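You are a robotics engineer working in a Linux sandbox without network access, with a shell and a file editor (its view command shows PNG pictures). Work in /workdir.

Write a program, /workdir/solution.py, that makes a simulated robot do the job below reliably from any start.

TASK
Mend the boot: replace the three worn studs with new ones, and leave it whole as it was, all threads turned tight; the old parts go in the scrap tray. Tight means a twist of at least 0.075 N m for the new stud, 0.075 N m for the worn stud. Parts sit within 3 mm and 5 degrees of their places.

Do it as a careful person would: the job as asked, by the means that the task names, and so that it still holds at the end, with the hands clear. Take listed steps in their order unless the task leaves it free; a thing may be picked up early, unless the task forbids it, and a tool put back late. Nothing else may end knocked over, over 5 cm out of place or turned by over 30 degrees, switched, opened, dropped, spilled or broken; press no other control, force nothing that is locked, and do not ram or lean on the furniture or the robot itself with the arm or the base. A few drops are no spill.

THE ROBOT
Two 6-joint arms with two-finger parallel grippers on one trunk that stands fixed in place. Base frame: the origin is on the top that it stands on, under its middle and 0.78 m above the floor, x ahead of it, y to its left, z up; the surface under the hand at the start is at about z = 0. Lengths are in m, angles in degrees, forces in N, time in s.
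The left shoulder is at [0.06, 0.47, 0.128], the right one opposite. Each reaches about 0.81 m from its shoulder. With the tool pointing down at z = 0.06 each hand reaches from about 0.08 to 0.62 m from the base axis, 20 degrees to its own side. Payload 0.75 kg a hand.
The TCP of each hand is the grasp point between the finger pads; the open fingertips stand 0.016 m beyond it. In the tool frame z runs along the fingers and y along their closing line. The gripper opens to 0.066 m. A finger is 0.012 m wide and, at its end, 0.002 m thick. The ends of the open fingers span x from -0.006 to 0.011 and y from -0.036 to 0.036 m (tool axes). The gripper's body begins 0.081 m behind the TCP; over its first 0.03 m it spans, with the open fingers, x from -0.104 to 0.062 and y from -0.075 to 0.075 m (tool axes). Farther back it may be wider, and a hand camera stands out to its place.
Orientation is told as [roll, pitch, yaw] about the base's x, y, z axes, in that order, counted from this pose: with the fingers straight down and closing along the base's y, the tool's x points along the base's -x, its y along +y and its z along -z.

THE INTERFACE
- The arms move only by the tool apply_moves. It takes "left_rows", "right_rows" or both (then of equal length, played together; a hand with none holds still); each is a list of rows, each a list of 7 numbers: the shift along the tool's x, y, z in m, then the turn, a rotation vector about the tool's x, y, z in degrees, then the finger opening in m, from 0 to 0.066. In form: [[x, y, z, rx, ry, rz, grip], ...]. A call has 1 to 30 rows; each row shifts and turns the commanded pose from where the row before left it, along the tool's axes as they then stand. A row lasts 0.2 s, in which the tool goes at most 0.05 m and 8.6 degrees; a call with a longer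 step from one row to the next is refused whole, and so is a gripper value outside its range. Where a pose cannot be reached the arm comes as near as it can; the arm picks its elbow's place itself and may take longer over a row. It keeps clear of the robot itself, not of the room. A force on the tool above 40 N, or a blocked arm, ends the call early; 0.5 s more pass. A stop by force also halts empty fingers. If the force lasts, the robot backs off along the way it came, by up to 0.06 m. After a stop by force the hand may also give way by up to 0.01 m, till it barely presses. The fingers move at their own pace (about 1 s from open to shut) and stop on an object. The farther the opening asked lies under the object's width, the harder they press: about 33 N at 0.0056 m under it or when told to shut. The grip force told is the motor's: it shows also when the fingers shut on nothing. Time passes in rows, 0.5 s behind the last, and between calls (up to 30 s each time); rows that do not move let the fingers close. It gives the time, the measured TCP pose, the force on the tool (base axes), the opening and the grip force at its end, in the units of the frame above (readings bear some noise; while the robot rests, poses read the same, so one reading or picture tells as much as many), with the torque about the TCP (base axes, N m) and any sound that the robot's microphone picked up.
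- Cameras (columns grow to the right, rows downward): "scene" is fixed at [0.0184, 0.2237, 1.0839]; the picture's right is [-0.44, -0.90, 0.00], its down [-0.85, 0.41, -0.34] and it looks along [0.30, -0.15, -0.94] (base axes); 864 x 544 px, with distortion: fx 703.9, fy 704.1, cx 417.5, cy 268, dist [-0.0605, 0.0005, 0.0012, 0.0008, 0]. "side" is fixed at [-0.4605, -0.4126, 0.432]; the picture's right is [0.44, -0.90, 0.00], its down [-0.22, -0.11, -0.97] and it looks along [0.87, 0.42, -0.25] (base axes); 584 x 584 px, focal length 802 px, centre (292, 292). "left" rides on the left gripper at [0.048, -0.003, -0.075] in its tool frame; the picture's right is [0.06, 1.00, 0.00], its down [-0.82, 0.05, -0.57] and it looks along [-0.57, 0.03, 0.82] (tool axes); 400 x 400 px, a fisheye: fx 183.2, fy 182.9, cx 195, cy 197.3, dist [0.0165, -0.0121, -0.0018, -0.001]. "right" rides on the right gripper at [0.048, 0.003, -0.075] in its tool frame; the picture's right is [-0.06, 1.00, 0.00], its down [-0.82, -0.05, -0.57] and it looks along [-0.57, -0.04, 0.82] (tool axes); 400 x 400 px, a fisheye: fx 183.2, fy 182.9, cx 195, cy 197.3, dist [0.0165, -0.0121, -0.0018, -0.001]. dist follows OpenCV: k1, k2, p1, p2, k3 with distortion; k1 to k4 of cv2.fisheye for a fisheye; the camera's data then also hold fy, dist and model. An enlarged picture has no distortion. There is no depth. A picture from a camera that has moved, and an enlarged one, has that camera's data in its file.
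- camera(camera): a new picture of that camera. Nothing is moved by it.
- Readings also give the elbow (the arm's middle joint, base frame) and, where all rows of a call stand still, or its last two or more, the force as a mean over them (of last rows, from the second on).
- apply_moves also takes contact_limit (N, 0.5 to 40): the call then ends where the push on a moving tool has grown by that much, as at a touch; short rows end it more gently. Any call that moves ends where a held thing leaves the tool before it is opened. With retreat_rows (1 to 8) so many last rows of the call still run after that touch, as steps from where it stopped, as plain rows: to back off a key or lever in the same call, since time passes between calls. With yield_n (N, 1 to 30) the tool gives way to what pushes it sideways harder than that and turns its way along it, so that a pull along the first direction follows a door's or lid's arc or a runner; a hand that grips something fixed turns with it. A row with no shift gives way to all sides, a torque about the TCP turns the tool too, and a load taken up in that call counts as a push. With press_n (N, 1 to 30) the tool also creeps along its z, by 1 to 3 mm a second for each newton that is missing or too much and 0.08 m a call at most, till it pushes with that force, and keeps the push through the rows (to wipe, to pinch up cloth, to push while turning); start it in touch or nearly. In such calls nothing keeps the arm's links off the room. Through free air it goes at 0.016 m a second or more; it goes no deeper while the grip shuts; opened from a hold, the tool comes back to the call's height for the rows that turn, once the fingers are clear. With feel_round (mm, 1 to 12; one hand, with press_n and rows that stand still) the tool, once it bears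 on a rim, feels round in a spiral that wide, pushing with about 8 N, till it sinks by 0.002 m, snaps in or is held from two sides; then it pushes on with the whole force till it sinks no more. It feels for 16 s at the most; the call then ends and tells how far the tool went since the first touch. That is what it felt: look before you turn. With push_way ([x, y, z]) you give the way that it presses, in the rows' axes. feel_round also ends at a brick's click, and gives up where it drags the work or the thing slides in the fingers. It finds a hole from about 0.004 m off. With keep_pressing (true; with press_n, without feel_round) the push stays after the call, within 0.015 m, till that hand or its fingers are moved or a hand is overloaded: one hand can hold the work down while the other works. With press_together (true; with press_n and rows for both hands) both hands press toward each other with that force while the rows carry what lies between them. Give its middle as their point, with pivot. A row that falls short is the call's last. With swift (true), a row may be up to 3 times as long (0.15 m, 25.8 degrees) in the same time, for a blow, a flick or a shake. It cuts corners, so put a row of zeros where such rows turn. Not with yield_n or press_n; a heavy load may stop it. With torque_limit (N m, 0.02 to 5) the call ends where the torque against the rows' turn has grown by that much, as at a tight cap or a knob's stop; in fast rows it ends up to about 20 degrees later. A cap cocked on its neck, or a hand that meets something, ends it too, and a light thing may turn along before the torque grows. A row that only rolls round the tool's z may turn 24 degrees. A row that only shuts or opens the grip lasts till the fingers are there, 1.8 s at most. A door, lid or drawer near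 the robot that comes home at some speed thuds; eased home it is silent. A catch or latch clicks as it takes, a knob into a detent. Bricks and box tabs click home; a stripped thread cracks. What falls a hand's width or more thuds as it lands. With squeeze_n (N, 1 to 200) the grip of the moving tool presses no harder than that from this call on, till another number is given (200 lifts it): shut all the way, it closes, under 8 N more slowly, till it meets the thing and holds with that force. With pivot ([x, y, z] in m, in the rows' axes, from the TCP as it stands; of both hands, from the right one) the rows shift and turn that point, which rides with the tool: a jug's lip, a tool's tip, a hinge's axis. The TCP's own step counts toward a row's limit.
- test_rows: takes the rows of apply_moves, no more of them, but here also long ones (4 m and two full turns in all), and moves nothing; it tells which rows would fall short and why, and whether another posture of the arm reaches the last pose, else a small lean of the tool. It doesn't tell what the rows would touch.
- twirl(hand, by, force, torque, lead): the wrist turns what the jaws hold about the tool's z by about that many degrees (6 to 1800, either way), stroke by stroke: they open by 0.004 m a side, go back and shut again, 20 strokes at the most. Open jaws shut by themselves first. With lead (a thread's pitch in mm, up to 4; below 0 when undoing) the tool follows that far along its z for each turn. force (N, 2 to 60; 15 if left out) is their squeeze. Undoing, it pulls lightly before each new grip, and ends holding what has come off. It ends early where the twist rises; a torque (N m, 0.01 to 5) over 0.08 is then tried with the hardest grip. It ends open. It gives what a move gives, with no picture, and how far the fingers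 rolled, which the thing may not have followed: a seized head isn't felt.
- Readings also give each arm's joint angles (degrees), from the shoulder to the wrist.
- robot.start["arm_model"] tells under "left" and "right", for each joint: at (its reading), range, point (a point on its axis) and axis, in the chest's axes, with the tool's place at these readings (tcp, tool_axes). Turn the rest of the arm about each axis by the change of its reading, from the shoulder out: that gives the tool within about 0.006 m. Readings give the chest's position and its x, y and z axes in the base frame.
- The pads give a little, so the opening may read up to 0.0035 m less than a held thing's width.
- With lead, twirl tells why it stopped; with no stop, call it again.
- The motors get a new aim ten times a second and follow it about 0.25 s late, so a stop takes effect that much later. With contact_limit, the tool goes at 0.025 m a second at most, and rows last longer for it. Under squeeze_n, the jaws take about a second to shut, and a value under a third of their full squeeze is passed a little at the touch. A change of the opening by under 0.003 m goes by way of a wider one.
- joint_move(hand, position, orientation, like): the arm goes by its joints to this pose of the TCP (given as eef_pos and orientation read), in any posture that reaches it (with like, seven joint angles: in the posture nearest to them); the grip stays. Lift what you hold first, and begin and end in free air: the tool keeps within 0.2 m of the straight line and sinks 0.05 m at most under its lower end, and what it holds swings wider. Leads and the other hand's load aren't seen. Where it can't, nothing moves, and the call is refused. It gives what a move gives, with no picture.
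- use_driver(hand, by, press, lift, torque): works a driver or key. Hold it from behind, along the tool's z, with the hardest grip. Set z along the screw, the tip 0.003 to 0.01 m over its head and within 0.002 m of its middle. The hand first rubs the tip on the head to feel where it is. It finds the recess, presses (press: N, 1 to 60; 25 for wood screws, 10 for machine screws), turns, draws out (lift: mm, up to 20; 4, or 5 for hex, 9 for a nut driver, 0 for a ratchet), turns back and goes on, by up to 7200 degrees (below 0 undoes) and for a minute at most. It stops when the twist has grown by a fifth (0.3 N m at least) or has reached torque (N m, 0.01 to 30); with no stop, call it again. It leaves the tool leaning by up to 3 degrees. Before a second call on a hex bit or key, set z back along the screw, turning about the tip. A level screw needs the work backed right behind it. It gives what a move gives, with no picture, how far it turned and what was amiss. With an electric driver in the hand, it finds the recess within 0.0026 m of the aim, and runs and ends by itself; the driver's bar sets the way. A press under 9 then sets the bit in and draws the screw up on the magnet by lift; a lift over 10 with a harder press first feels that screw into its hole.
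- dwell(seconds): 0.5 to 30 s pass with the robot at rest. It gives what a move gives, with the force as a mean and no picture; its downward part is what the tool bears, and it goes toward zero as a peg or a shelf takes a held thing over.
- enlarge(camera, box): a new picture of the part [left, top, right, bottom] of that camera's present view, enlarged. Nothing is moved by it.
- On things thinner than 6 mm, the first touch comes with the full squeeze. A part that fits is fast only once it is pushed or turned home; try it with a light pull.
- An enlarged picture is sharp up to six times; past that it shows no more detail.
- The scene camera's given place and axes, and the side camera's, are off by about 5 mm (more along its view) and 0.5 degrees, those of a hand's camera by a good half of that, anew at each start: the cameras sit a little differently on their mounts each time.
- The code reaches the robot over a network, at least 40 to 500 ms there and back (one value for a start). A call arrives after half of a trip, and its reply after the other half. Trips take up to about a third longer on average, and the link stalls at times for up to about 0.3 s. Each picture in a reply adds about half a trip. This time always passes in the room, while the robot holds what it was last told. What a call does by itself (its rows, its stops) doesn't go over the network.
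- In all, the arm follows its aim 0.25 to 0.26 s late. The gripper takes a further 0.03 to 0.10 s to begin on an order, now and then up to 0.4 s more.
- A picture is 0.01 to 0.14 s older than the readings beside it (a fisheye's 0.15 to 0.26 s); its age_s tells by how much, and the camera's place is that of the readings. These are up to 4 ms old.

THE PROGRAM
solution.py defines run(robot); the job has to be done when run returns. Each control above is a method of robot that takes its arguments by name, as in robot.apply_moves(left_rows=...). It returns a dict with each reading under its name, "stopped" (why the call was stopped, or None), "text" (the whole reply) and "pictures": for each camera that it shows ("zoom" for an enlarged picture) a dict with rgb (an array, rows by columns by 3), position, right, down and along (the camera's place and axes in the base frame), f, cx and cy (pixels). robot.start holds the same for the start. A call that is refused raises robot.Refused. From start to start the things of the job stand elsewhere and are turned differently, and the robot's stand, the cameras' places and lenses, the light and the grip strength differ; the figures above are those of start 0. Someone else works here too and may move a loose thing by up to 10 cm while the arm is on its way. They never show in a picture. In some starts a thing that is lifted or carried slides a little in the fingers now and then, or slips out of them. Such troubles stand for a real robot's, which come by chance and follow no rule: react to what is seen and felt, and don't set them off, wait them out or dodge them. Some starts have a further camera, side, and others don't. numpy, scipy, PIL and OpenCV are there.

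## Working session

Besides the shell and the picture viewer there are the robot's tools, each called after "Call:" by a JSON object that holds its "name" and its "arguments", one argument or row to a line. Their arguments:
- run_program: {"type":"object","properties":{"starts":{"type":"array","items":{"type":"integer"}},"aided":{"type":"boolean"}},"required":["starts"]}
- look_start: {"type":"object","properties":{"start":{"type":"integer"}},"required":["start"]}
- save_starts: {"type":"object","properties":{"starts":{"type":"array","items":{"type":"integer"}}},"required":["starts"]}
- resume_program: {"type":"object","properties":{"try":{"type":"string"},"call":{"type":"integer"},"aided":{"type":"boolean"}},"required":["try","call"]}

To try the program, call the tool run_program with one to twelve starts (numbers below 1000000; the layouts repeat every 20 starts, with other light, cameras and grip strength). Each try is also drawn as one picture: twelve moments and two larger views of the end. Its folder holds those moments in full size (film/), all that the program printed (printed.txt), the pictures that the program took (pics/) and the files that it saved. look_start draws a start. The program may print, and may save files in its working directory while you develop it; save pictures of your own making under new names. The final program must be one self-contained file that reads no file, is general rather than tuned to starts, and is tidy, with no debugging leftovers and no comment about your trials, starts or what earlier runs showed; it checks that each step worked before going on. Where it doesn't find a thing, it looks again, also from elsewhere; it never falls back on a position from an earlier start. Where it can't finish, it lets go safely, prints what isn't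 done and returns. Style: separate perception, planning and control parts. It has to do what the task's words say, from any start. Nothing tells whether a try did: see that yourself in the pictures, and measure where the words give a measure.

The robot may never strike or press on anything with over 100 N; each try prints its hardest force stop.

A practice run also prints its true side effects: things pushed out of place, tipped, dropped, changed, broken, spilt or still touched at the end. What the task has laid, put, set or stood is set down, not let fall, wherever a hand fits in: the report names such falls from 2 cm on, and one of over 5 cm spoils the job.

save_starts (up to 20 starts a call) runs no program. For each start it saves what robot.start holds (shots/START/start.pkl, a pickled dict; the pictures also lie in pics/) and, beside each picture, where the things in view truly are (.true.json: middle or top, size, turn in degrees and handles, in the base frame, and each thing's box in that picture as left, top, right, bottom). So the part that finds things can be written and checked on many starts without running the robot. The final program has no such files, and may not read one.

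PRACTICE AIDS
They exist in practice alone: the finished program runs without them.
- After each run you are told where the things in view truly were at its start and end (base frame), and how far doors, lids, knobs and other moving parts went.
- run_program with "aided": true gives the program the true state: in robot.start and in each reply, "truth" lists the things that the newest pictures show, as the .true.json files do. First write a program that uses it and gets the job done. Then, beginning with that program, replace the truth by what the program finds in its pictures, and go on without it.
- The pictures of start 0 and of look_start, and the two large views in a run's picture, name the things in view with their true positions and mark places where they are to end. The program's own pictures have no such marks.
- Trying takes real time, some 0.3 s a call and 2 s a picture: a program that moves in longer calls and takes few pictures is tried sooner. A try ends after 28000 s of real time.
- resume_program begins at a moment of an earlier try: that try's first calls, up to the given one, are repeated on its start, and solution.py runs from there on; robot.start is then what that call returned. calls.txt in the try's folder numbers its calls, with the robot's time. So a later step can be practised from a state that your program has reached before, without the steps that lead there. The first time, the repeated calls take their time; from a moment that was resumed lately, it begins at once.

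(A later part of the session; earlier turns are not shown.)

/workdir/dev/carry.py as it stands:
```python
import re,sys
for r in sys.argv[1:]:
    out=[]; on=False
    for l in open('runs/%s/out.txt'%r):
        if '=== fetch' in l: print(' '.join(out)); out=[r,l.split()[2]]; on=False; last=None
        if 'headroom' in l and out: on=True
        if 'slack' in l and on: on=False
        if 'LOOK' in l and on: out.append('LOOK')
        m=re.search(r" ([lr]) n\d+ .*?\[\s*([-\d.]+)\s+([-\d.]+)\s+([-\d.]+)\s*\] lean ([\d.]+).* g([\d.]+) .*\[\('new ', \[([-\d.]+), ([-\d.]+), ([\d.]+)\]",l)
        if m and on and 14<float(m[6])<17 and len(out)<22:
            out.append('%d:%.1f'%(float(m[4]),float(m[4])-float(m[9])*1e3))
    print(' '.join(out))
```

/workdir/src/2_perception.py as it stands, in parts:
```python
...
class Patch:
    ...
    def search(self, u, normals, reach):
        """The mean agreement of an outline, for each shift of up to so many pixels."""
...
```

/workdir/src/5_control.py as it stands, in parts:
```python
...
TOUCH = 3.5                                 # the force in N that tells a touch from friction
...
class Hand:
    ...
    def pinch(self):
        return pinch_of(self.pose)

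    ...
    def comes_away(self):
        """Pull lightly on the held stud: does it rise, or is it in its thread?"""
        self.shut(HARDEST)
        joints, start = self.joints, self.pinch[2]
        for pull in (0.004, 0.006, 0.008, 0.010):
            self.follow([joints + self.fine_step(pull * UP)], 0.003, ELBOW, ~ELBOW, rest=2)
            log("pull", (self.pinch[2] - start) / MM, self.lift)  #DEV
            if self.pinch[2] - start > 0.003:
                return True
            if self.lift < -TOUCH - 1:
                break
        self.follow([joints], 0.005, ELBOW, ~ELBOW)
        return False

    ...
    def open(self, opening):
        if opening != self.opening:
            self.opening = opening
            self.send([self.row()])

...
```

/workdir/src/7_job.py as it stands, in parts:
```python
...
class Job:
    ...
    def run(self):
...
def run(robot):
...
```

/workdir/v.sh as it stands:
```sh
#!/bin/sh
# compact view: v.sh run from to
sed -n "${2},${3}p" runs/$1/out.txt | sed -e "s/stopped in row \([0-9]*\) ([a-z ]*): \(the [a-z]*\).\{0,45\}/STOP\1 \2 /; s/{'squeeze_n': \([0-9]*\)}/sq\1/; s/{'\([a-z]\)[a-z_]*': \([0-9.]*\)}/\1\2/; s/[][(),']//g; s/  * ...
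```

```bash
cd /workdir && cat > tools/sub.py <<'E'
def sub(path, old, new, count=1):
    path='/workdir/src/'+path
    s=open(path).read()
    assert s.count(old)>=1, (path, old)
    open(path,'w').write(s.replace(old,new,count))
def between(path, a, b, new):
    path='/workdir/src/'+path
    s=open(path).read(); i=s.index(a); j=s.index(b,i+1)
    open(path,'w').write(s[:i]+new+s[j:])
G,P,E,N,C,L,J='1_geometry.py 2_perception.py 3_estimation.py 4_planning.py 5_control.py 6_looking.py 7_job.py'.split()
E
PYTHONPATH=tools python3 - <<'E'
from sub import *
sub(C,'(0.004, 0.006, 0.008, 0.010)','(0.004, 0.0055, 0.007)')
sub(C,'''            if self.pinch[2] - start > 0.003:
                return True
            if self.lift < -TOUCH - 1:
                break
''','''            if self.pinch[2] - start > 0.0016:
                return True
''')
E
sed -i "s/if 'headroom' in l and out: on=True/if \"'squeeze_n': 200\" in l and len(out)==2: on=True/" dev/carry.py
python3 dev/carry.py 022_start219 022_start210 022_start233 | cut -c1-220
cat > s.sh <<'E'
#!/bin/sh
# summary of runs: s.sh run...
for r in "$@"; do for d in runs/$r*; do python3 dev/summ.py $d; done; done
E
cat > dev/summ.py <<'E'
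import sys,re
d=sys.argv[1]; out=[d.split('/')[1]]; pulls=[]
num=lambda l:[float(x) for x in re.findall(r'-?\d+\.?\d*(?:e[-+]\d+)?',l)]
for l in open(d+'/out.txt'):
    w=l.split()
    if not w: continue
    if w[0]=='===': out.append({'take':'\n  T','scrap':'S','fetch':'F','put':'P'}.get(w[1],w[1])+('l' if 'left' in l else 'r'))
    elif w[0]=='held': n=num(l); out.append('h%.2f/%.0f'%(n[0],n[3]))
    elif w[0]=='touched': n=num(l); out.append('t%.1f,%.1f'%((n[0]**2+n[1]**2)**.5,n[2]))
    elif w[0]=='tight': out.append('tight' if 'True' in l else 'LOOSE')
    elif w[0]=='headroom': out.append('HEAD%s/%s'%(w[1],w[2]))
    elif w[0]=='pull' and float(w[1])>.6: out.append('p%.0f'%float(w[1]))
    elif w[0] in('TROUBLE','RESULT') or (w[0]=='MOVED' and 'stud' not in l): out.append('<'+' '.join(w)+'>')
    elif 'thud' in l or 'crack' in l: out.append('<SOUND>')
print(' '.join(out))
E
sh s.sh 022_start233; sh build.sh dev
```

```text
022_start219 left 24:-7.1 33:-8.0 206:-8.0 206:-7.9 202:-9.5 LOOK 203:-9.0 167:-9.2 LOOK 151:-9.3 150:-9.9 147:-9.2 145:-9.1 144:-9.5 144:-9.5 144:-9.5 144:-8.7
022_start219 left 25:-6.3 33:-6.2 208:-7.7 208:-6.7 202:-8.1 LOOK 199:-8.2 168:-8.9 LOOK 153:-8.0 148:-7.9 149:-7.7 149:-8.5 149:-8.0 146:-7.8 146:-8.0 146:-8.0 146:-7.3 146:-7.7 146:-8.0
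022_start219 left 28:-3.4 36:-4.3 210:-4.1 203:-4.4 LOOK 207:-4.5 172:-5.2 LOOK 157:-3.9 154:-4.3 154:-4.2 153:-4.2 150:-4.8 150:-4.6 149:-4.6 149:-4.7 149:-4.7 149:-4.7 149:-4.7 149:-4.7 LOOK

022_start210 right 23:-8.6 29:-8.2 212:-8.8 211:-8.7 204:-7.9 LOOK 204:-7.5 167:-7.9 LOOK 153:-7.2 151:-7.7 149:-7.2 149:-7.0 149:-7.8 148:-7.1 146:-7.8 146:-7.8 146:-7.8 146:-7.8 145:-7.1
022_start210 right 28:-3.8 31:-4.0 210:-5.1 207:-4.1 206:-4.5 LOOK 212:-6.2 172:-5.1 LOOK 161:-5.0 153:-5.0 152:-4.9 151:-5.6 151:-5.7 148:-5.8 148:-5.8 148:-5.9 148:-4.8
022_start210 left 26:-6.9 35:-6.4 208:-5.5 209:-2.6 204:-3.4 LOOK 204:-2.7 174:-2.9 LOOK 158:-3.4 156:-3.3 157:-3.6 154:-2.8 151:-3.2 150:-3.5 151:-3.2 150:-3.5 150:-3.5 150:-3.6 150:-3.7

022_start233 right 27:-4.2 33:-4.9 210:-5.2 212:-5.2 212:-4.8 LOOK 211:-5.3 172:-5.5 LOOK 153:-6.5 150:-6.4 150:-6.5 150:-5.9 148:-6.8 147:-6.7 147:-6.7 147:-6.0
022_start233 right 27:-4.8 36:-5.9 209:-5.4 206:-5.6 202:-4.2 LOOK 203:-4.1 172:-4.0 LOOK 157:-4.7 156:-4.5 153:-4.0 153:-4.0 151:-3.8 149:-4.4 149:-4.4 149:-4.4 149:-4.5 149:-4.5 149:-4.5
022_start233 left 30:-1.7 38:-1.6 213:-2.3 211:-2.5 215:-0.6 LOOK 211:-1.0 172:-0.1 LOOK 161:-0.2 156:-0.9 158:-1.0 158:-0.3 158:-0.4 158:-0.3 158:-0.8 154:-0.1 153:-0.9 154:0.0 153:-0.7 LOOK LOOK LOOK
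022_start233 
  Tr p5 Sr Fr Pr h0.60/19 h0.61/19 t0.6,-0.3 tight 
  Tr p5 Sr Fr Pr h0.59/20 h0.57/22 t0.2,-1.9 tight 
  Tl p2 p4 Sl Fl Pl h0.60/21 h0.54/22 h0.57/21 <TROUBLE the left hand met something> Pl h0.56/21 h0.55/21 t0.5,-0.8 <MOVED black football boot [3. 0. 0.] 180 #528> tight <RESULT []>
1836 solution.py
```

Call:
{"name": "run_program", "arguments": {
  "starts": [301,302,303,304,305,306,307,308],
  "aided": true
}}

```text
start 301: the program ran to its end; ended at 1137 s after 541 calls; force stops 0; side effects: none; picture: runs/023_start301/film.png
truly, at the start (base frame, m): new stud middle [0.405, 0.135, 0.148], turned 180.0 degrees; new stud middle [0.255, 0.19, 0.032], turned 180.0 degrees; new stud middle [0.255, 0.143, 0.032], turned 180.0 degrees; new stud middle [0.35, 0.009, 0.148], turned 180.0 degrees; new stud middle [0.412, -0.051, 0.148], turned 180.0 degrees; new stud middle [0.255, 0.096, 0.032], turned 180.0 degrees; worn stud middle [0.36, 0.135, 0.145], turned 180.0 degrees; worn stud middle [0.414, 0.009, 0.145], turned 180.0 degrees; worn stud middle [0.352, -0.051, 0.145], turned 180.0 degrees; scrap tray top [0.268, -0.09, 0.016], turned 180.0 degrees; black football boot middle [0.383, 0.029, 0.078], turned 180.0 degrees; scrap tray middle [0.268, -0.09, 0.023], turned 180.0 degrees; iron last middle [0.33, 0.03, 0.051], turned 180.0 degrees; loafer middle [0.36, -0.32, 0.042], turned 0.0 degrees; sponge middle [0.29, 0.4, 0.016]; spray bottle trigger middle [0.616, 0.362, 0.225], turned to -0.0 degrees (shut 0.0, open 20.0)
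truly, at the end (base frame, m): new stud middle [0.405, 0.135, 0.148], turned 180.0 degrees; new stud middle [0.414, 0.009, 0.148], turned -152.0 degrees; new stud middle [0.36, 0.135, 0.148], turned 92.0 degrees; new stud middle [0.35, 0.009, 0.148], turned 180.0 degrees; new stud middle [0.412, -0.051, 0.148], turned 180.0 degrees; new stud middle [0.352, -0.051, 0.148], turned -151.0 degrees; worn stud middle [0.259, -0.058, 0.026], turned 110.0 degrees; worn stud middle [0.26, -0.085, 0.024], turned 125.0 degrees; worn stud middle [0.259, -0.121, 0.026], turned -61.0 degrees; scrap tray top [0.269, -0.09, 0.016], turned 180.0 degrees; loafer middle [0.36, -0.44, 0.042], turned 0.0 degrees; sponge middle [0.29, 0.4, 0.016]; loafer middle [0.36, -0.32, 0.042], turned 0.0 degrees; nail brush middle [0.45, 0.4, 0.017], turned 10.0 degrees; spray bottle trigger middle [0.616, 0.362, 0.225], turned to -0.0 degrees (shut 0.0, open 20.0); microfibre cloth middle [0.37, 0.67, 0.006]
truly, parts that move: spray bottle trigger turns from 0 (shut) to 20 (open) degrees: -0 at the start, -0 to -0 on the way, -0 at the end
The boot is mended.

start 302: the program ran to its end; ended at 1142 s after 589 calls; force stops 0; side effects: none; picture: runs/023_start302/film.png
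truly, at the start (base frame, m): new stud middle [0.405, 0.035, 0.148], turned 180.0 degrees; new stud middle [0.255, 0.09, 0.032], turned 180.0 degrees; new stud middle [0.255, 0.043, 0.032], turned 180.0 degrees; new stud middle [0.35, -0.091, 0.148], turned 180.0 degrees; new stud middle [0.412, -0.151, 0.148], turned 180.0 degrees; new stud middle [0.255, -0.004, 0.032], turned 180.0 degrees; worn stud middle [0.36, 0.035, 0.145], turned 180.0 degrees; worn stud middle [0.414, -0.091, 0.145], turned 180.0 degrees; worn stud middle [0.352, -0.151, 0.145], turned 180.0 degrees; scrap tray top [0.268, -0.19, 0.016], turned 180.0 degrees; black football boot middle [0.383, -0.071, 0.078], turned 180.0 degrees; scrap tray middle [0.268, -0.19, 0.023], turned 180.0 degrees; microfibre cloth middle [0.37, 0.57, 0.006]; iron last middle [0.33, -0.07, 0.051], turned 180.0 degrees; sponge middle [0.29, 0.3, 0.016]; loafer middle [0.36, -0.42, 0.042], turned 0.0 degrees
truly, at the end (base frame, m): new stud middle [0.404, 0.035, 0.148], turned 180.0 degrees; new stud middle [0.359, 0.035, 0.148], turned -140.0 degrees; new stud middle [0.414, -0.091, 0.148], turned -113.0 degrees; new stud middle [0.35, -0.091, 0.148], turned -180.0 degrees; new stud middle [0.412, -0.151, 0.148], turned -180.0 degrees; new stud middle [0.352, -0.151, 0.148], turned -157.0 degrees; worn stud middle [0.247, -0.159, 0.024], turned -99.0 degrees; worn stud middle [0.258, -0.192, 0.026], turned -62.0 degrees; worn stud middle [0.258, -0.22, 0.026], turned -69.0 degrees; scrap tray top [0.268, -0.19, 0.016], turned 180.0 degrees; loafer middle [0.36, -0.42, 0.042], turned 0.0 degrees; loafer middle [0.36, -0.54, 0.042], turned 0.0 degrees; microfibre cloth middle [0.37, 0.57, 0.006]; sponge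 middle [0.29, 0.3, 0.016]; nail brush middle [0.45, 0.3, 0.017], turned 10.0 degrees; spray bottle trigger middle [0.616, 0.262, 0.225], turned to -0.0 degrees (shut 0.0, open 20.0)
truly, parts that move: spray bottle trigger turns from 0 (shut) to 20 (open) degrees: -0 at the start, -0 to -0 on the way, -0 at the end; middle drawer of the bench slides from 0 (shut) to 360 (open) mm: 0 at the start, 0 to 0 on the way, 0 at the end
The boot is mended.

start 303: the program ran to its end; ended at 999 s after 577 calls; force stops 0; side effects: none; picture: runs/023_start303/film.png
truly, at the start (base frame, m): new stud middle [0.405, 0.135, 0.148], turned 180.0 degrees; new stud middle [0.255, 0.19, 0.032], turned 180.0 degrees; new stud middle [0.255, 0.143, 0.032], turned 180.0 degrees; new stud middle [0.35, 0.009, 0.148], turned 180.0 degrees; new stud middle [0.412, -0.051, 0.148], turned 180.0 degrees; new stud middle [0.255, 0.096, 0.032], turned 180.0 degrees; worn stud middle [0.36, 0.135, 0.145], turned 180.0 degrees; worn stud middle [0.414, 0.009, 0.145], turned 180.0 degrees; worn stud middle [0.352, -0.051, 0.145], turned 180.0 degrees; scrap tray top [0.268, -0.09, 0.016], turned 180.0 degrees; black football boot middle [0.383, 0.029, 0.078], turned 180.0 degrees; scrap tray middle [0.268, -0.09, 0.023], turned 180.0 degrees; iron last middle [0.33, 0.03, 0.051], turned 180.0 degrees; sponge middle [0.29, 0.4, 0.016]; spray bottle trigger middle [0.616, 0.362, 0.225], turned to -0.0 degrees (shut 0.0, open 20.0); loafer middle [0.36, -0.32, 0.042], turned 0.0 degrees
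truly, at the end (base frame, m): new stud middle [0.405, 0.135, 0.148], turned -180.0 degrees; new stud middle [0.414, 0.009, 0.148], turned -137.0 degrees; new stud middle [0.36, 0.135, 0.148], turned 97.0 degrees; new stud middle [0.35, 0.009, 0.148], turned -180.0 degrees; new stud middle [0.412, -0.051, 0.148], turned -180.0 degrees; new stud middle [0.352, -0.051, 0.148], turned -151.0 degrees; worn stud middle [0.268, -0.061, 0.024], turned 51.0 degrees; worn stud middle [0.258, -0.079, 0.025], turned 142.0 degrees; worn stud middle [0.258, -0.118, 0.026], turned -59.0 degrees; scrap tray top [0.267, -0.087, 0.016], turned -180.0 degrees; loafer middle [0.36, -0.44, 0.042], turned 0.0 degrees; sponge middle [0.29, 0.4, 0.016]; loafer middle [0.36, -0.32, 0.042], turned 0.0 degrees; nail brush middle [0.45, 0.4, 0.017], turned 10.0 degrees; microfibre cloth middle [0.37, 0.67, 0.006]; water jug middle [0.635, 0.52, 0.09], turned -70.0 degrees
truly, parts that move: spray bottle trigger turns from 0 (shut) to 20 (open) degrees: -0 at the start, -0 to -0 on the way, -0 at the end; right drawer of the bench slides from 0 (shut) to 360 (open) mm: 0 at the start, 0 to 0 on the way, 0 at the end
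The boot is mended.

start 304: the program ran to its end; ended at 974 s after 544 calls; force stops 0; side effects: none; picture: runs/023_start304/film.png
truly, at the start (base frame, m): new stud middle [0.405, 0.135, 0.148], turned 180.0 degrees; new stud middle [0.255, 0.19, 0.032], turned 180.0 degrees; new stud middle [0.255, 0.143, 0.032], turned 180.0 degrees; new stud middle [0.35, 0.009, 0.148], turned 180.0 degrees; new stud middle [0.412, -0.051, 0.148], turned 180.0 degrees; new stud middle [0.255, 0.096, 0.032], turned 180.0 degrees; worn stud middle [0.36, 0.135, 0.145], turned 180.0 degrees; worn stud middle [0.414, 0.009, 0.145], turned 180.0 degrees; worn stud middle [0.352, -0.051, 0.145], turned 180.0 degrees; scrap tray top [0.268, -0.09, 0.016], turned 180.0 degrees; black football boot middle [0.383, 0.029, 0.078], turned 180.0 degrees; scrap tray middle [0.268, -0.09, 0.023], turned 180.0 degrees; iron last middle [0.33, 0.03, 0.051], turned 180.0 degrees; loafer middle [0.36, -0.32, 0.042], turned 0.0 degrees; spray bottle trigger middle [0.616, 0.362, 0.225], turned to -0.0 degrees (shut 0.0, open 20.0); sponge middle [0.29, 0.4, 0.016]
truly, at the end (base frame, m): new stud middle [0.406, 0.134, 0.148], turned 180.0 degrees; new stud middle [0.361, 0.134, 0.148], turned -148.0 degrees; new stud middle [0.415, 0.008, 0.148], turned 88.0 degrees; new stud middle [0.351, 0.008, 0.148], turned 180.0 degrees; new stud middle [0.413, -0.052, 0.148], turned 180.0 degrees; new stud middle [0.353, -0.052, 0.148], turned -150.0 degrees; worn stud middle [0.259, -0.058, 0.026], turned 109.0 degrees; worn stud middle [0.27, -0.079, 0.024], turned -173.0 degrees; worn stud middle [0.258, -0.12, 0.026], turned -59.0 degrees; scrap tray top [0.269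, -0.091, 0.016], turned 180.0 degrees; loafer middle [0.36, -0.44, 0.042], turned 0.0 degrees; sponge middle [0.29, 0.4, 0.016]; loafer middle [0.36, -0.32, 0.042], turned 0.0 degrees; nail brush middle [0.45, 0.4, 0.017], turned 10.0 degrees; microfibre cloth middle [0.37, 0.67, 0.006]; water jug middle [0.635, 0.52, 0.09], turned -70.0 degrees
truly, parts that move: spray bottle trigger turns from 0 (shut) to 20 (open) degrees: -0 at the start, -0 to -0 on the way, -0 at the end
The boot is mended.

start 305: the program ran to its end; ended at 1100 s after 560 calls; force stops 0; side effects: none; picture: runs/023_start305/film.png
truly, at the start (base frame, m): new stud middle [0.405, 0.135, 0.148], turned 180.0 degrees; new stud middle [0.255, 0.19, 0.032], turned 180.0 degrees; new stud middle [0.255, 0.143, 0.032], turned 180.0 degrees; new stud middle [0.35, 0.009, 0.148], turned 180.0 degrees; new stud middle [0.412, -0.051, 0.148], turned 180.0 degrees; new stud middle [0.255, 0.096, 0.032], turned 180.0 degrees; worn stud middle [0.36, 0.135, 0.145], turned 180.0 degrees; worn stud middle [0.414, 0.009, 0.145], turned 180.0 degrees; worn stud middle [0.352, -0.051, 0.145], turned 180.0 degrees; scrap tray top [0.268, -0.09, 0.016], turned 180.0 degrees; black football boot middle [0.383, 0.029, 0.078], turned 180.0 degrees; scrap tray middle [0.268, -0.09, 0.023], turned 180.0 degrees; iron last middle [0.33, 0.03, 0.051], turned 180.0 degrees; sponge middle [0.29, 0.4, 0.016]; spray bottle trigger middle [0.616, 0.362, 0.225], turned to -0.0 degrees (shut 0.0, open 20.0); loafer middle [0.36, -0.32, 0.042], turned 0.0 degrees
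truly, at the end (base frame, m): new stud middle [0.405, 0.135, 0.148], turned -180.0 degrees; new stud middle [0.36, 0.135, 0.148], turned -134.0 degrees; new stud middle [0.414, 0.009, 0.148], turned 95.0 degrees; new stud middle [0.35, 0.009, 0.148], turned -180.0 degrees; new stud middle [0.412, -0.051, 0.148], turned -180.0 degrees; new stud middle [0.352, -0.051, 0.148], turned -149.0 degrees; worn stud middle [0.248, -0.06, 0.024], turned 112.0 degrees; worn stud middle [0.261, -0.082, 0.024], turned 126.0 degrees; worn stud middle [0.26, -0.119, 0.026], turned -59.0 degrees; scrap tray top [0.268, -0.09, 0.016], turned -180.0 degrees; loafer middle [0.36, -0.44, 0.042], turned 0.0 degrees; sponge middle [0.29, 0.4, 0.016]; loafer middle [0.36, -0.32, 0.042], turned 0.0 degrees; spray bottle trigger middle [0.616, 0.362, 0.225], turned to -0.0 degrees (shut 0.0, open 20.0); nail brush middle [0.45, 0.4, 0.017], turned 10.0 degrees; microfibre cloth middle [0.37, 0.67, 0.006]
truly, parts that move: spray bottle trigger turns from 0 (shut) to 20 (open) degrees: -0 at the start, -0 to -0 on the way, -0 at the end; right drawer of the bench slides from 0 (shut) to 360 (open) mm: 0 at the start, 0 to 0 on the way, 0 at the end
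The boot is mended.

start 306: the program ran to its end; ended at 998 s after 536 calls; force stops 0; side effects: none; picture: runs/023_start306/film.png
truly, at the start (base frame, m): new stud middle [0.405, 0.035, 0.148], turned 180.0 degrees; new stud middle [0.255, 0.09, 0.032], turned 180.0 degrees; new stud middle [0.255, 0.043, 0.032], turned 180.0 degrees; new stud middle [0.35, -0.091, 0.148], turned 180.0 degrees; new stud middle [0.412, -0.151, 0.148], turned 180.0 degrees; new stud middle [0.255, -0.004, 0.032], turned 180.0 degrees; worn stud middle [0.36, 0.035, 0.145], turned 180.0 degrees; worn stud middle [0.414, -0.091, 0.145], turned 180.0 degrees; worn stud middle [0.352, -0.151, 0.145], turned 180.0 degrees; scrap tray top [0.268, -0.19, 0.016], turned 180.0 degrees; black football boot middle [0.383, -0.071, 0.078], turned 180.0 degrees; scrap tray middle [0.268, -0.19, 0.023], turned 180.0 degrees; microfibre cloth middle [0.37, 0.57, 0.006]; iron last middle [0.33, -0.07, 0.051], turned 180.0 degrees; sponge middle [0.29, 0.3, 0.016]; loafer middle [0.36, -0.42, 0.042], turned 0.0 degrees
truly, at the end (base frame, m): new stud middle [0.405, 0.035, 0.148], turned -180.0 degrees; new stud middle [0.36, 0.035, 0.148], turned -155.0 degrees; new stud middle [0.352, -0.151, 0.148], turned -98.0 degrees; new stud middle [0.35, -0.091, 0.148], turned -180.0 degrees; new stud middle [0.412, -0.151, 0.148], turned -180.0 degrees; new stud middle [0.414, -0.091, 0.148], turned -173.0 degrees; worn stud middle [0.259, -0.153, 0.024], turned 16.0 degrees; worn stud middle [0.245, -0.177, 0.025], turned -160.0 degrees; worn stud middle [0.258, -0.191, 0.026], turned 63.0 degrees; scrap tray top [0.267, -0.19, 0.016], turned 179.0 degrees;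 loafer middle [0.36, -0.42, 0.042], turned 0.0 degrees; loafer middle [0.36, -0.54, 0.042], turned 0.0 degrees; microfibre cloth middle [0.37, 0.57, 0.006]; sponge middle [0.29, 0.3, 0.016]; nail brush middle [0.45, 0.3, 0.017], turned 10.0 degrees; water jug middle [0.635, 0.42, 0.09], turned -70.0 degrees
truly, parts that move: spray bottle trigger turns from 0 (shut) to 20 (open) degrees: -0 at the start, -0 to -0 on the way, -0 at the end
The boot is mended.

start 307: the program ran to its end; ended at 1181 s after 525 calls; force stops 0; side effects: none; picture: runs/023_start307/film.png
truly, at the start (base frame, m): new stud middle [0.405, 0.135, 0.148], turned 180.0 degrees; new stud middle [0.255, 0.19, 0.032], turned 180.0 degrees; new stud middle [0.255, 0.143, 0.032], turned 180.0 degrees; new stud middle [0.35, 0.009, 0.148], turned 180.0 degrees; new stud middle [0.412, -0.051, 0.148], turned 180.0 degrees; new stud middle [0.255, 0.096, 0.032], turned 180.0 degrees; worn stud middle [0.36, 0.135, 0.145], turned 180.0 degrees; worn stud middle [0.414, 0.009, 0.145], turned 180.0 degrees; worn stud middle [0.352, -0.051, 0.145], turned 180.0 degrees; scrap tray top [0.268, -0.09, 0.016], turned 180.0 degrees; black football boot middle [0.383, 0.029, 0.078], turned 180.0 degrees; loafer middle [0.36, -0.44, 0.042], turned 0.0 degrees; iron last middle [0.33, 0.03, 0.051], turned 180.0 degrees; loafer middle [0.36, -0.32, 0.042], turned 0.0 degrees; scrap tray middle [0.268, -0.09, 0.023], turned 180.0 degrees; sponge middle [0.29, 0.4, 0.016]
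truly, at the end (base frame, m): new stud middle [0.405, 0.135, 0.148], turned -180.0 degrees; new stud middle [0.414, 0.009, 0.148], turned -137.0 degrees; new stud middle [0.36, 0.135, 0.148], turned 107.0 degrees; new stud middle [0.35, 0.009, 0.148], turned -180.0 degrees; new stud middle [0.412, -0.051, 0.148], turned -180.0 degrees; new stud middle [0.352, -0.051, 0.148], turned -149.0 degrees; worn stud middle [0.244, -0.06, 0.024], turned 115.0 degrees; worn stud middle [0.259, -0.082, 0.024], turned 127.0 degrees; worn stud middle [0.261, -0.119, 0.026], turned -59.0 degrees; scrap tray top [0.268, -0.09, 0.016], turned -180.0 degrees; loafer middle [0.36, -0.44, 0.042], turned 0.0 degrees; sponge middle [0.29, 0.4, 0.016]; loafer middle [0.36, -0.32, 0.042], turned 0.0 degrees; spray bottle trigger middle [0.616, 0.363, 0.225], turned to -0.0 degrees (shut 0.0, open 20.0); nail brush middle [0.45, 0.4, 0.017], turned 10.0 degrees; microfibre cloth middle [0.37, 0.67, 0.006]
truly, parts that move: spray bottle trigger turns from 0 (shut) to 20 (open) degrees: -0 at the start, -0 to -0 on the way, -0 at the end
The boot is mended.

start 308: the program ran to its end; ended at 1142 s after 546 calls; force stops 0; side effects: none; picture: runs/023_start308/film.png
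truly, at the start (base frame, m): new stud middle [0.405, 0.135, 0.148], turned 180.0 degrees; new stud middle [0.255, 0.19, 0.032], turned 180.0 degrees; new stud middle [0.255, 0.143, 0.032], turned 180.0 degrees; new stud middle [0.35, 0.009, 0.148], turned 180.0 degrees; new stud middle [0.412, -0.051, 0.148], turned 180.0 degrees; new stud middle [0.255, 0.096, 0.032], turned 180.0 degrees; worn stud middle [0.36, 0.135, 0.145], turned 180.0 degrees; worn stud middle [0.414, 0.009, 0.145], turned 180.0 degrees; worn stud middle [0.352, -0.051, 0.145], turned 180.0 degrees; scrap tray top [0.268, -0.09, 0.016], turned 180.0 degrees; black football boot middle [0.383, 0.029, 0.078], turned 180.0 degrees; scrap tray middle [0.268, -0.09, 0.023], turned 180.0 degrees; iron last middle [0.33, 0.03, 0.051], turned 180.0 degrees; sponge middle [0.29, 0.4, 0.016]; spray bottle trigger middle [0.616, 0.363, 0.225], turned to -0.0 degrees (shut 0.0, open 20.0); loafer middle [0.36, -0.32, 0.042], turned 0.0 degrees
truly, at the end (base frame, m): new stud middle [0.405, 0.136, 0.148], turned -180.0 degrees; new stud middle [0.414, 0.01, 0.148], turned -143.0 degrees; new stud middle [0.36, 0.135, 0.148], turned 107.0 degrees; new stud middle [0.35, 0.009, 0.148], turned -180.0 degrees; new stud middle [0.413, -0.05, 0.148], turned -180.0 degrees; new stud middle [0.353, -0.051, 0.148], turned -144.0 degrees; worn stud middle [0.249, -0.059, 0.024], turned 115.0 degrees; worn stud middle [0.261, -0.082, 0.024], turned 127.0 degrees; worn stud middle [0.258, -0.119, 0.026], turned -60.0 degrees; scrap tray top [0.269, -0.09, 0.016], turned -180.0 degrees; loafer middle [0.36, -0.44, 0.042], turned 0.0 degrees; sponge middle [0.29, 0.4, 0.016]; nail brush middle [0.45, 0.4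, 0.017], turned 10.0 degrees; loafer middle [0.36, -0.32, 0.042], turned 0.0 degrees; microfibre cloth middle [0.37, 0.67, 0.006]; water jug middle [0.635, 0.52, 0.09], turned -70.0 degrees
truly, parts that move: spray bottle trigger turns from 0 (shut) to 20 (open) degrees: -0 at the start, -0 to -0 on the way, -0 at the end
The boot is mended.
```

```bash
cd /workdir; sh s.sh 023
```

```text
023_start301 
  Tl p4 Sl Fl Pl h0.55/19 h0.57/20 t1.1,-0.1 t0.4,-0.9 tight 
  Tr p4 Sr Fr Pr h0.53/21 h0.55/21 t0.9,-2.1 tight 
  Tl p6 Sl Fl Pl h0.62/21 h0.67/21 t0.4,-2.2 HEAD1.79/17.2 tight <RESULT []>
023_start302 
  Tr p4 Sr Fr Pr h0.59/18 h0.58/18 t0.6,-0.2 tight 
  Tr p5 Sr Fr Pr h0.58/21 h0.56/22 h0.58/22 t0.3,0.5 tight 
  Tr p1 p2 Sr Fl Pl h0.55/22 h0.48/25 t0.4,0.8 HEAD1.52/17.6 HEAD3.39/17.5 HEAD5.16/17.6 tight <RESULT []>
023_start303 
  Tl p4 Sl Fl Pl h0.60/20 h0.57/20 t0.2,0.5 tight 
  Tr p2 Sr Fr Pr h0.51/20 h0.52/21 h0.55/21 t1.4,-1.0 tight 
  Tl HEAD2.57/17.1 p5 Sl <MOVED scrap tray [-1. 3. 0.] -180 #465> Fl Pl h0.68/19 h0.67/20 t0.1,-2.4 tight <RESULT []>
023_start304 
  Tl p5 Sl Fl Pl h0.57/20 h0.56/21 t0.4,0.9 t0.5,-0.7 tight 
  Tr p3 Sr Fr Pr h0.56/22 h0.55/22 t1.3,-1.4 tight 
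  Tl p5 Sl Fl Pl h0.64/21 h0.66/21 t0.0,-1.2 tight <RESULT []>
023_start305 
  Tl p1 p5 Sl Fl Pl h0.62/18 h0.54/21 t0.1,0.5 tight 
  Tr p1 p5 Sr Fr Pr h0.49/22 h0.54/22 t0.9,-0.7 tight 
  Tl p3 Sl Fl Pl h0.63/20 h0.68/20 t0.0,0.6 p4 h0.42/23 t0.7,-0.8 HEAD1.81/17.1 HEAD2.1/17.2 tight <RESULT []>
023_start306 
  Tr p3 Sr <MOVED scrap tray [-1. -3. 0.] 179 #81> Fr Pr h0.57/20 h0.58/21 t1.1,-1.4 tight 
  Tr p1 p4 Sr Fr Pr h0.57/22 h0.58/23 t0.7,-1.5 tight 
  Tl p2 Sl <MOVED scrap tray [1. 2. 6.] 180 #436> <MOVED scrap tray [-1. 1. -6.] 179 #437> Fl Pl h0.57/20 h0.56/20 t1.0,-1.3 tight <RESULT []>
023_start307 
  Tl p5 Sl Fl Pl h0.55/20 h0.57/19 t1.0,-0.2 tight 
  Tr p1 p7 Sr Fr Pr h0.40/21 h0.52/21 t0.2,-1.5 tight 
  Tl p4 Sl Fl Pl h0.65/21 h0.69/20 t0.4,-0.2 tight <RESULT []>
023_start308 
  Tl p1 p2 Sl Fl Pl h0.59/21 h0.52/24 t0.4,0.4 tight 
  Tr p3 Sr Fr Pr h0.44/19 h0.49/20 t1.1,-2.6 tight 
  Tl HEAD2.35/17.1 HEAD4.13/17.1 p6 Sl Fl Pl h0.61/21 h0.67/20 t0.5,-0.4 tight <RESULT []>
```

```bash
cd /workdir && n=$(grep -n "MOVED scrap" runs/023_start306/out.txt | sed -n 2p | cut -d: -f1); sh v.sh 023_start306 $((n-48)) $((n+8)) | grep -v "aim" | cut -c1-170; echo; n=$(grep -n "MOVED scrap" runs/023_start306/out.txt | sed -n 1p | cut -d: -f1); sh v.sh 023_start306 $((n-12)) $((n+8)) | grep -v "aim" | cut -c1-170
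```

```text
 #418 t773 l n8 361. 33.5 153.3 L1.5 w-150 el46 g15.3 F 1.7 -1.8 1.1 Tz -0.02 worn 0.361 0.032 0.154 -27.0 1 
 pull 2.19 0.234
=== scrap left
 #419 t776 l n10 359.5 34.5 212.7 L7.1 w-150 el42 g15.3 F -1.7 1.3 -1.5 Tz 0.02 worn 0.359 0.033 0.214 -27.0 7 
 #420 t779 l n11 360.8 34.5 213.6 L7.4 w84 el42 g15.3 F -1.2 2.5 -1.8 Tz 0.01 worn 0.361 0.034 0.212 99.0 7 
 #421 t782 l n13 265.5 -166.2 207.9 L41.6 w77 el41 g15.3 F -1.4 7.1 -4.4 Tz 0.04 worn 0.267 -0.168 0.205 74.0 41 
 MOVED worn stud 267. -168. 205. 74 41 #422
 tray 270.2 -165.7 29. 270.2 -193.7 29. 
 #423 t784 l n5 264.8 -162.3 207.6 L39.2 w88 el42 g15.3 F 2.8 -10.1 2.5 Tz 0.00 worn 0.266 -0.164 0.205 72.0 39 
 #424 t788 l n17 257.6 -164.5 41.2 L24.3 w88 el40 g15.3 F -1.5 -0.5 -0.3 Tz -0.04 worn 0.259 -0.165 0.038 75.0 24 
 settle 0 2.5 0.7 -1.2 0.461
 MOVED worn stud 259. -165. 38. 75 24 #425
 over tray 0.616
 #426 t791 l n6 261.1 -163.6 40.9 L24.4 w88 el40 g15.3 F 1.9 -6.6 0.1 Tz 0.01 worn 0.262 -0.164 0.037 75.0 24 
 lag 1.75 -0.259
 #427 t792 l n6 259.7 -163.7 40.6 L24.2 w88 el40 g15.3 F -1.5 2.2 -0.8 Tz -0.05 worn 0.261 -0.164 0.037 76.0 24 
 lag 3.41 0.516
 #428 t794 l n6 259.5 -162.8 36.9 L24.0 w88 el40 g15.3 F 3.1 -7.6 0.2 Tz -0.02 worn 0.261 -0.163 0.033 76.0 24 
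 lag 1.7 -0.199
 #429 t796 l n6 259.6 -163.1 37.3 L24.1 w88 el40 g15.3 F -3.3 9.8 -1.1 Tz -0.03 worn 0.261 -0.164 0.034 75.0 24 
 lag 4.11 0.595
 #430 t798 l n6 259.8 -163.4 35.4 L24.3 w88 el41 g15.3 F -1.4 5.3 -0.3 Tz -0.02 worn 0.261 -0.164 0.032 75.0 24 
 lag 4.23 0.751
 #431 t800 l n6 259.5 -163. 32.1 L24.2 w88 el41 g15.3 F -0.2 0.3 -0.4 Tz -0.03 worn 0.261 -0.164 0.029 75.0 24 
 lag 2.89 -0.488
 #432 t802 l n6 259.6 -163.1 32.1 L24.2 w88 el41 g15.3 F -2.9 9. 0. Tz -0.04 worn 0.261 -0.164 0.029 75.0 24 
 lag 4.89 1.19
 #433 t804 l n6 259.8 -163.5 30.9 L24.4 w88 el42 g15.3 F -1.4 5.4 0.4 Tz -0.06 worn 0.261 -0.164 0.027 75.0 24 
 lag 5.72 0.801
 #434 t806 l n6 259.9 -163.9 29. L24.6 w88 el42 g15.3 F 1.4 -5. 2.9 Tz -0.04 worn 0.261 -0.165 0.026 75.0 24 
 lag 5.84 2
 #435 t808 l n6 260.1 -164.6 29.1 L24.8 w88 el42 g15.3 F 3.7 -7.8 3.8 Tz -0.02 worn 0.262 -0.165 0.026 75.0 24 
 lag 7.96 3.93
 MOVED scrap tray 1. 2. 6. 180 #436
 #436 t809 l n1 261.1 -165.3 29.6 L25.1 w88 el42 g28.9 F 2.3 -11.7 4.6 Tz -0.06 
 MOVED worn stud 259. -153. 24. 16 90 #437
 MOVED worn stud 245. -176. 26. -176 106 #437
 MOVED scrap tray -1. 1. -6. 179 #437
 #437 t813 l n20 261.2 -164.8 208.2 L40.1 w88 el43 g29.5 F 0.9 -3.9 0.7 Tz 0.03 
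=== fetch left 256. 91.3 24. 
 #438 t817 l n14 257.2 93.5 214.9 L1.0 w88 el73 g29.5 F 0.5 -1.8 1.1 Tz -0.03 

 lag 0.89 -2.29
 #77 t148 r n6 256. -224.5 23.1 L2.6 w-116 el126 g15.6 F 1.1 3.1 -0.3 Tz 0.03 worn 0.257 -0.223 0.027 -69.0 4 
 lag 1.3 -1.93
 #78 t150 r n6 256. -224.5 22.3 L2.7 w-116 el126 g15.6 F 1.6 0.5 -0.6 Tz 0.01 worn 0.257 -0.224 0.026 -69.0 4 
 lag 2.5 -1.01
 #79 t152 r n6 256.1 -224.5 22.2 L3.5 w-116 el127 g15.6 F 1.2 0.9 3.8 Tz -0.05 worn 0.257 -0.224 0.026 -69.0 5 
 lag 4.39 3.91
 #80 t153 r n1 256.2 -224.2 22.2 L3.6 w-116 el127 g29.3 F 2. 2.8 2.6 Tz 0.01 
 MOVED worn stud 256. -226. 26. -70 0 #81
 MOVED scrap tray -1. -3. 0. 179 #81
 #81 t158 r n20 254.3 -226.7 210.9 L3.6 w-116 el103 g29.4 F -1.5 -1.7 -0.4 Tz 0.01 
=== fetch right 253.1 41.1 24.9
 #82 t159 r n2 254.6 -226.5 210.9 L3.7 w-146 el103 g29.4 F -1.7 -1.9 -1.6 Tz 0.03 
 #83 t163 r n14 252.5 43.3 204.4 L9.6 w-147 el39 g29.4 F 0.6 4.3 0.1 Tz -0.01 
 #84 t164 r n1 252.5 44.2 204.9 L9.9 w-147 el39 g65.8 F 1.7 9. 3.7 Tz 0.02 
 close-up 6 new 0.818 False -5.17
```

```bash
cd /workdir && n=$(grep -n "headroom" runs/023_start302/out.txt | sed -n 1p | cut -d: -f1); sh v.sh 023_start302 $((n-22)) $((n+28)) | grep -v -E "aim|settle" | cut -c1-150; echo; n=$(grep -n "headroom" runs/023_start308/out.txt | sed -n 1p | cut -d: -f1); sh v.sh 023_start308 $((n-10)) $((n+18)) | grep -v -E "aim|settle" | cut -c1-150
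```

```text
 pull 0.0456 -6.66
 #497 t968 l n6 363.8 31.8 155.5 L0.6 w-66 el40 g15.5 F 8.4 -13.3 6.7 Tz 0.02 new 0.359 0.035 0.153 130.0 0 
 pull -0.0489 0.274
 #498 t970 l n5 363.8 31.9 155.5 L0.5 w-66 el41 g15.5 F 5.1 -7.6 1.1 Tz 0.00 new 0.359 0.035 0.153 130.0 0 
 #499 t971 l n1 361.1 36. 153. L1.6 w-66 el41 g28.5 F 0.5 -0.7 0.1 Tz 0.00 
 #500 t972 l n3 359.5 34.7 152.2 L1.7 w-125 el41 g28.5 F 3.2 -3.7 1. Tz -0.02 
 #501 t974 l n5 363. 32.6 146.4 L0.9 w-126 el42 g28.5 F -2.3 3. -1.7 Tz -0.04 
 #502 t976 l n4 362.6 33.1 148.6 L1.0 w-126 el42 g28.5 F -1.5 1.7 -0.2 Tz 0.01 
 #503 t977 l n4 364.2 30.4 150.2 L0.4 w-126 el41 g28.5 F 1.4 -1.5 0.9 Tz -0.02 
 #504 t979 l n4 363.9 32. 152.9 L0.5 w-126 el41 g28.5 F -2.6 4.1 -1. Tz 0.02 
 #505 t980 l n4 364.3 29.7 149.8 L0.4 w-126 el41 g28.5 F 0.6 -1.5 1.1 Tz 0.01 
 #506 t982 l n4 363.2 31.3 147.8 L0.7 w-126 el42 g28.5 F -1.7 1.6 0. Tz -0.03 
 #507 t984 l n1 sq20 362.6 31.3 147.7 L0.8 w-126 el42 g17.6 F 1.7 -3.7 3.5 Tz 0.05 new 0.359 0.035 0.153 167.0 0 
 headroom 1.52 17.6
 #508 t985 l n1 362.6 31.4 147.6 L0.8 w-126 el42 g28.8 F 1.4 -2.2 2.4 Tz -0.04 
 #509 t986 l n4 362. 32.5 148.4 L1.1 w-126 el42 g28.8 F -1.3 2. -0.2 Tz 0.03 
 #510 t988 l n4 364. 30.9 149.5 L0.4 w-126 el41 g28.8 F 0.2 -0.7 0.3 Tz 0.02 
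 #511 t990 l n1 sq20 362.6 30.9 149.6 L0.9 w-126 el41 g17.5 F -7.2 10.8 -0.6 Tz -0.02 new 0.359 0.035 0.153 170.0 0 
 headroom 3.39 17.5
 #512 t991 l n1 364.3 31.4 149.4 L0.7 w-126 el41 g28.6 F 0.6 -1.7 1.3 Tz 0.00 
 #513 t993 l n5 363.2 32.5 150.9 L1.0 w-126 el41 g28.6 F -4.7 6.5 -3.3 Tz 0.03 
 #514 t994 l n1 sq20 363.1 32.7 151.3 L1.2 w-126 el40 g17.6 F -7.5 11.5 -2.9 Tz 0.00 new 0.359 0.035 0.153 171.0 0 
 headroom 5.16 17.6
 #515 t995 l n1 363.4 31.5 151.4 L1.0 w-126 el40 g28.4 F -1.3 3.6 -2.2 Tz 0.02 
 #516 t997 l n5 363.3 32. 159.5 L0.7 w-126 el38 g28.4 F -1.9 2.6 -0.6 Tz 0.00 
 #517 t999 l n5 364.5 30.2 155.9 L0.5 w-126 el39 g28.4 F 1.9 -3.8 2. Tz -0.02 
 #518 t1000 l n4 363.4 31.8 153.4 L1.0 w-126 el40 g28.4 F -1.6 2.9 -1.6 Tz -0.03 
 #519 t1002 l n1 sq20 363. 32.3 153.4 L1.1 w-126 el40 g17.5 F 3.1 -4.7 4. Tz -0.01 new 0.359 0.035 0.153 171.0 0 
 #520 t1006 l n12 t0.07 362.4 31.4 153. L0.9 w150 el40 g15.5 F 3.2 -5.5 2.9 Tz -0.01 new 0.359 0.035 0.153 -85.0 0 
 slack 1.79e+03
 #521 t1007 l n1 362.5 31.4 150.4 L1.0 w150 el41 g28.8 F 6.3 -9.3 2.7 Tz 0.05 
 #522 t1010 l n14 362. 32.6 151.2 L1.2 w-149 el40 g28.8 F -1.1 -0.1 -0.2 Tz 0.02 
 #523 t1012 l n4 363.4 31.3 151.5 L0.7 w-151 el40 g28.8 F 0.9 -2.3 0.6 Tz -0.02 

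 #395 t830 l n1 sq20 416.8 9.4 146.5 L12.2 w150 el42 g16.3 F 4.6 -7.4 2.4 Tz -0.00 worn 0.414 0.009 0.15 -139.0 0 
 #396 t832 l n8 416. 10.1 147.8 L12.0 w-20 el42 g15.8 F -1. 0.7 -0.7 Tz -0.07 worn 0.414 0.009 0.15 30.0 1 
 slack 2.01e+03
 #397 t834 l n1 416.3 10.2 147.7 L12.0 w-20 el42 g29.3 F 3.1 -3.2 2.2 Tz -0.03 
 #398 t836 l n6 416.2 10.4 144.1 L11.7 w99 el42 g29.3 F -2. 2.1 -2. Tz 0.02 
 #399 t837 l n4 416.7 9.8 145.5 L12.0 w100 el42 g29.3 F 5. -5.7 3.3 Tz 0.03 
 #400 t839 l n1 sq20 416.2 9.5 146.3 L12.1 w100 el42 g17.1 F -1.7 2.4 -0.7 Tz -0.03 worn 0.414 0.009 0.15 30.0 0 
 headroom 2.35 17.1
 #401 t840 l n1 416.2 9.6 146.3 L12.1 w100 el42 g28.9 F -3.1 3.9 -3.4 Tz 0.05 
 #402 t842 l n4 415.7 9.2 153.3 L12.2 w100 el41 g28.9 F -2.7 3.8 0. Tz -0.02 
 #403 t844 l n4 416.2 8.8 147. L12.2 w100 el42 g28.9 F -0.8 3.2 -1.3 Tz 0.03 
 #404 t845 l n4 416.4 9.1 147. L12.2 w100 el42 g28.9 F 4.7 -6.1 2.1 Tz 0.01 
 #405 t847 l n4 416. 10.2 146.4 L11.9 w100 el42 g28.9 F -0.9 2. -2.2 Tz 0.02 
 #406 t849 l n4 416. 9.9 153.4 L12.1 w100 el41 g28.9 F -5.1 7.5 -2.7 Tz 0.03 
 #407 t850 l n4 416.6 9.2 148.2 L12.3 w100 el42 g28.9 F -1.8 2.9 -1.7 Tz 0.04 
 #408 t852 l n1 sq20 416.3 9.8 148.1 L12.1 w100 el42 g17.1 F -2. 1.1 0.2 Tz 0.01 worn 0.414 0.009 0.15 30.0 0 
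 headroom 4.13 17.1
 #409 t853 l n1 416.3 9.8 148.1 L12.1 w100 el42 g28.8 F 0.1 -0.1 0. Tz 0.02 
 #410 t855 l n4 415.8 10.6 149.4 L12.0 w100 el42 g28.8 F 0.7 -1.4 0.2 Tz -0.03 
```

```bash
cd /workdir && cat > dev/k7.py <<'E'
import re,sys,glob,numpy as np
np.set_printoptions(precision=2,suppress=True,linewidth=200)
D=[]
for k,f in enumerate(sum([sorted(glob.glob('runs/%s*/out.txt'%a)) for a in sys.argv[1:]],[])):
    L=open(f).read().split('\n')
    for i,l in enumerate(L[:-3]):
        m=re.search(r" ([lr]) n(\d+) +\[\s*([-\d.]+)\s+([-\d.]+)\s+([-\d.]+)\s*\] lean ([\d.]+) w(-?\d+) el(\d+) g([\d.]+) F",l)
        a=re.search(r'aim \[(.*?)\] \[(.*?)\]',L[i+1])
        if m and a and float(m[9])>27 and int(m[2])<=5:
            r=[float(v) for v in a[1].split(',')]; d=[float(v) for v in a[2].split()]
            D.append([float(m[8])-r[2],float(m[5]),float(m[6]),r[2],d[2],k,d[1]])
D=np.array(D)
for lo,hi in((30,39),(39,41),(41,43),(43,46),(46,50),(50,56),(56,70),(70,130)):
    S=D[(D[:,0]>=lo)&(D[:,0]<hi)&(D[:,1]>100)]
    if len(S)<5: continue
    print(lo,hi,len(S),'sd %.2f'%S[:,3].std(),'p95 %.2f'%np.percentile(abs(S[:,3]),95),*['dir%d n%d %.2f±%.2f'%(d,(S[:,4]==d).sum(),S[S[:,4]==d,3].mean(),S[S[:,4]==d,3].std()) for d in(-1,0,1) if (S[:,4]==d).sum()>2])
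S=D[(D[:,0]<44)&(D[:,1]>100)]
print([round(S[S[:,5]==k,3].std(),2) for k in np.unique(S[:,5])])
print(np.histogram(S[:,3],np.arange(-2.125,2.2,.25))[0])
E
python3 dev/k7.py 022 023
```

```text
39 41 112 sd 0.49 p95 0.96 dir-1 n61 0.09±0.50 dir0 n8 -0.10±0.24 dir1 n43 -0.21±0.47
41 43 132 sd 0.41 p95 0.82 dir-1 n58 0.02±0.40 dir0 n10 -0.21±0.39 dir1 n64 -0.02±0.42
43 46 41 sd 0.44 p95 0.76 dir-1 n14 0.04±0.48 dir1 n27 -0.01±0.41
46 50 23 sd 0.41 p95 0.65 dir-1 n7 0.09±0.14 dir1 n14 -0.25±0.47
50 56 135 sd 0.32 p95 0.62 dir-1 n49 0.14±0.32 dir0 n25 0.02±0.22 dir1 n61 -0.08±0.33
56 70 28 sd 0.23 p95 0.44 dir-1 n10 0.16±0.17 dir0 n3 -0.10±0.08 dir1 n15 -0.12±0.21
70 130 79 sd 0.21 p95 0.40 dir-1 n11 0.10±0.18 dir0 n29 -0.06±0.13 dir1 n39 -0.09±0.24
[np.float64(0.56), np.float64(0.29), np.float64(0.56), np.float64(0.48), np.float64(0.52), np.float64(0.4), np.float64(0.46), np.float64(0.39), np.float64(0.23), np.float64(0.26), np.float64(0.4)]
[ 0  1  1  1  6 13 30 58 58 50 36 11  5  1  0  0  0]
```

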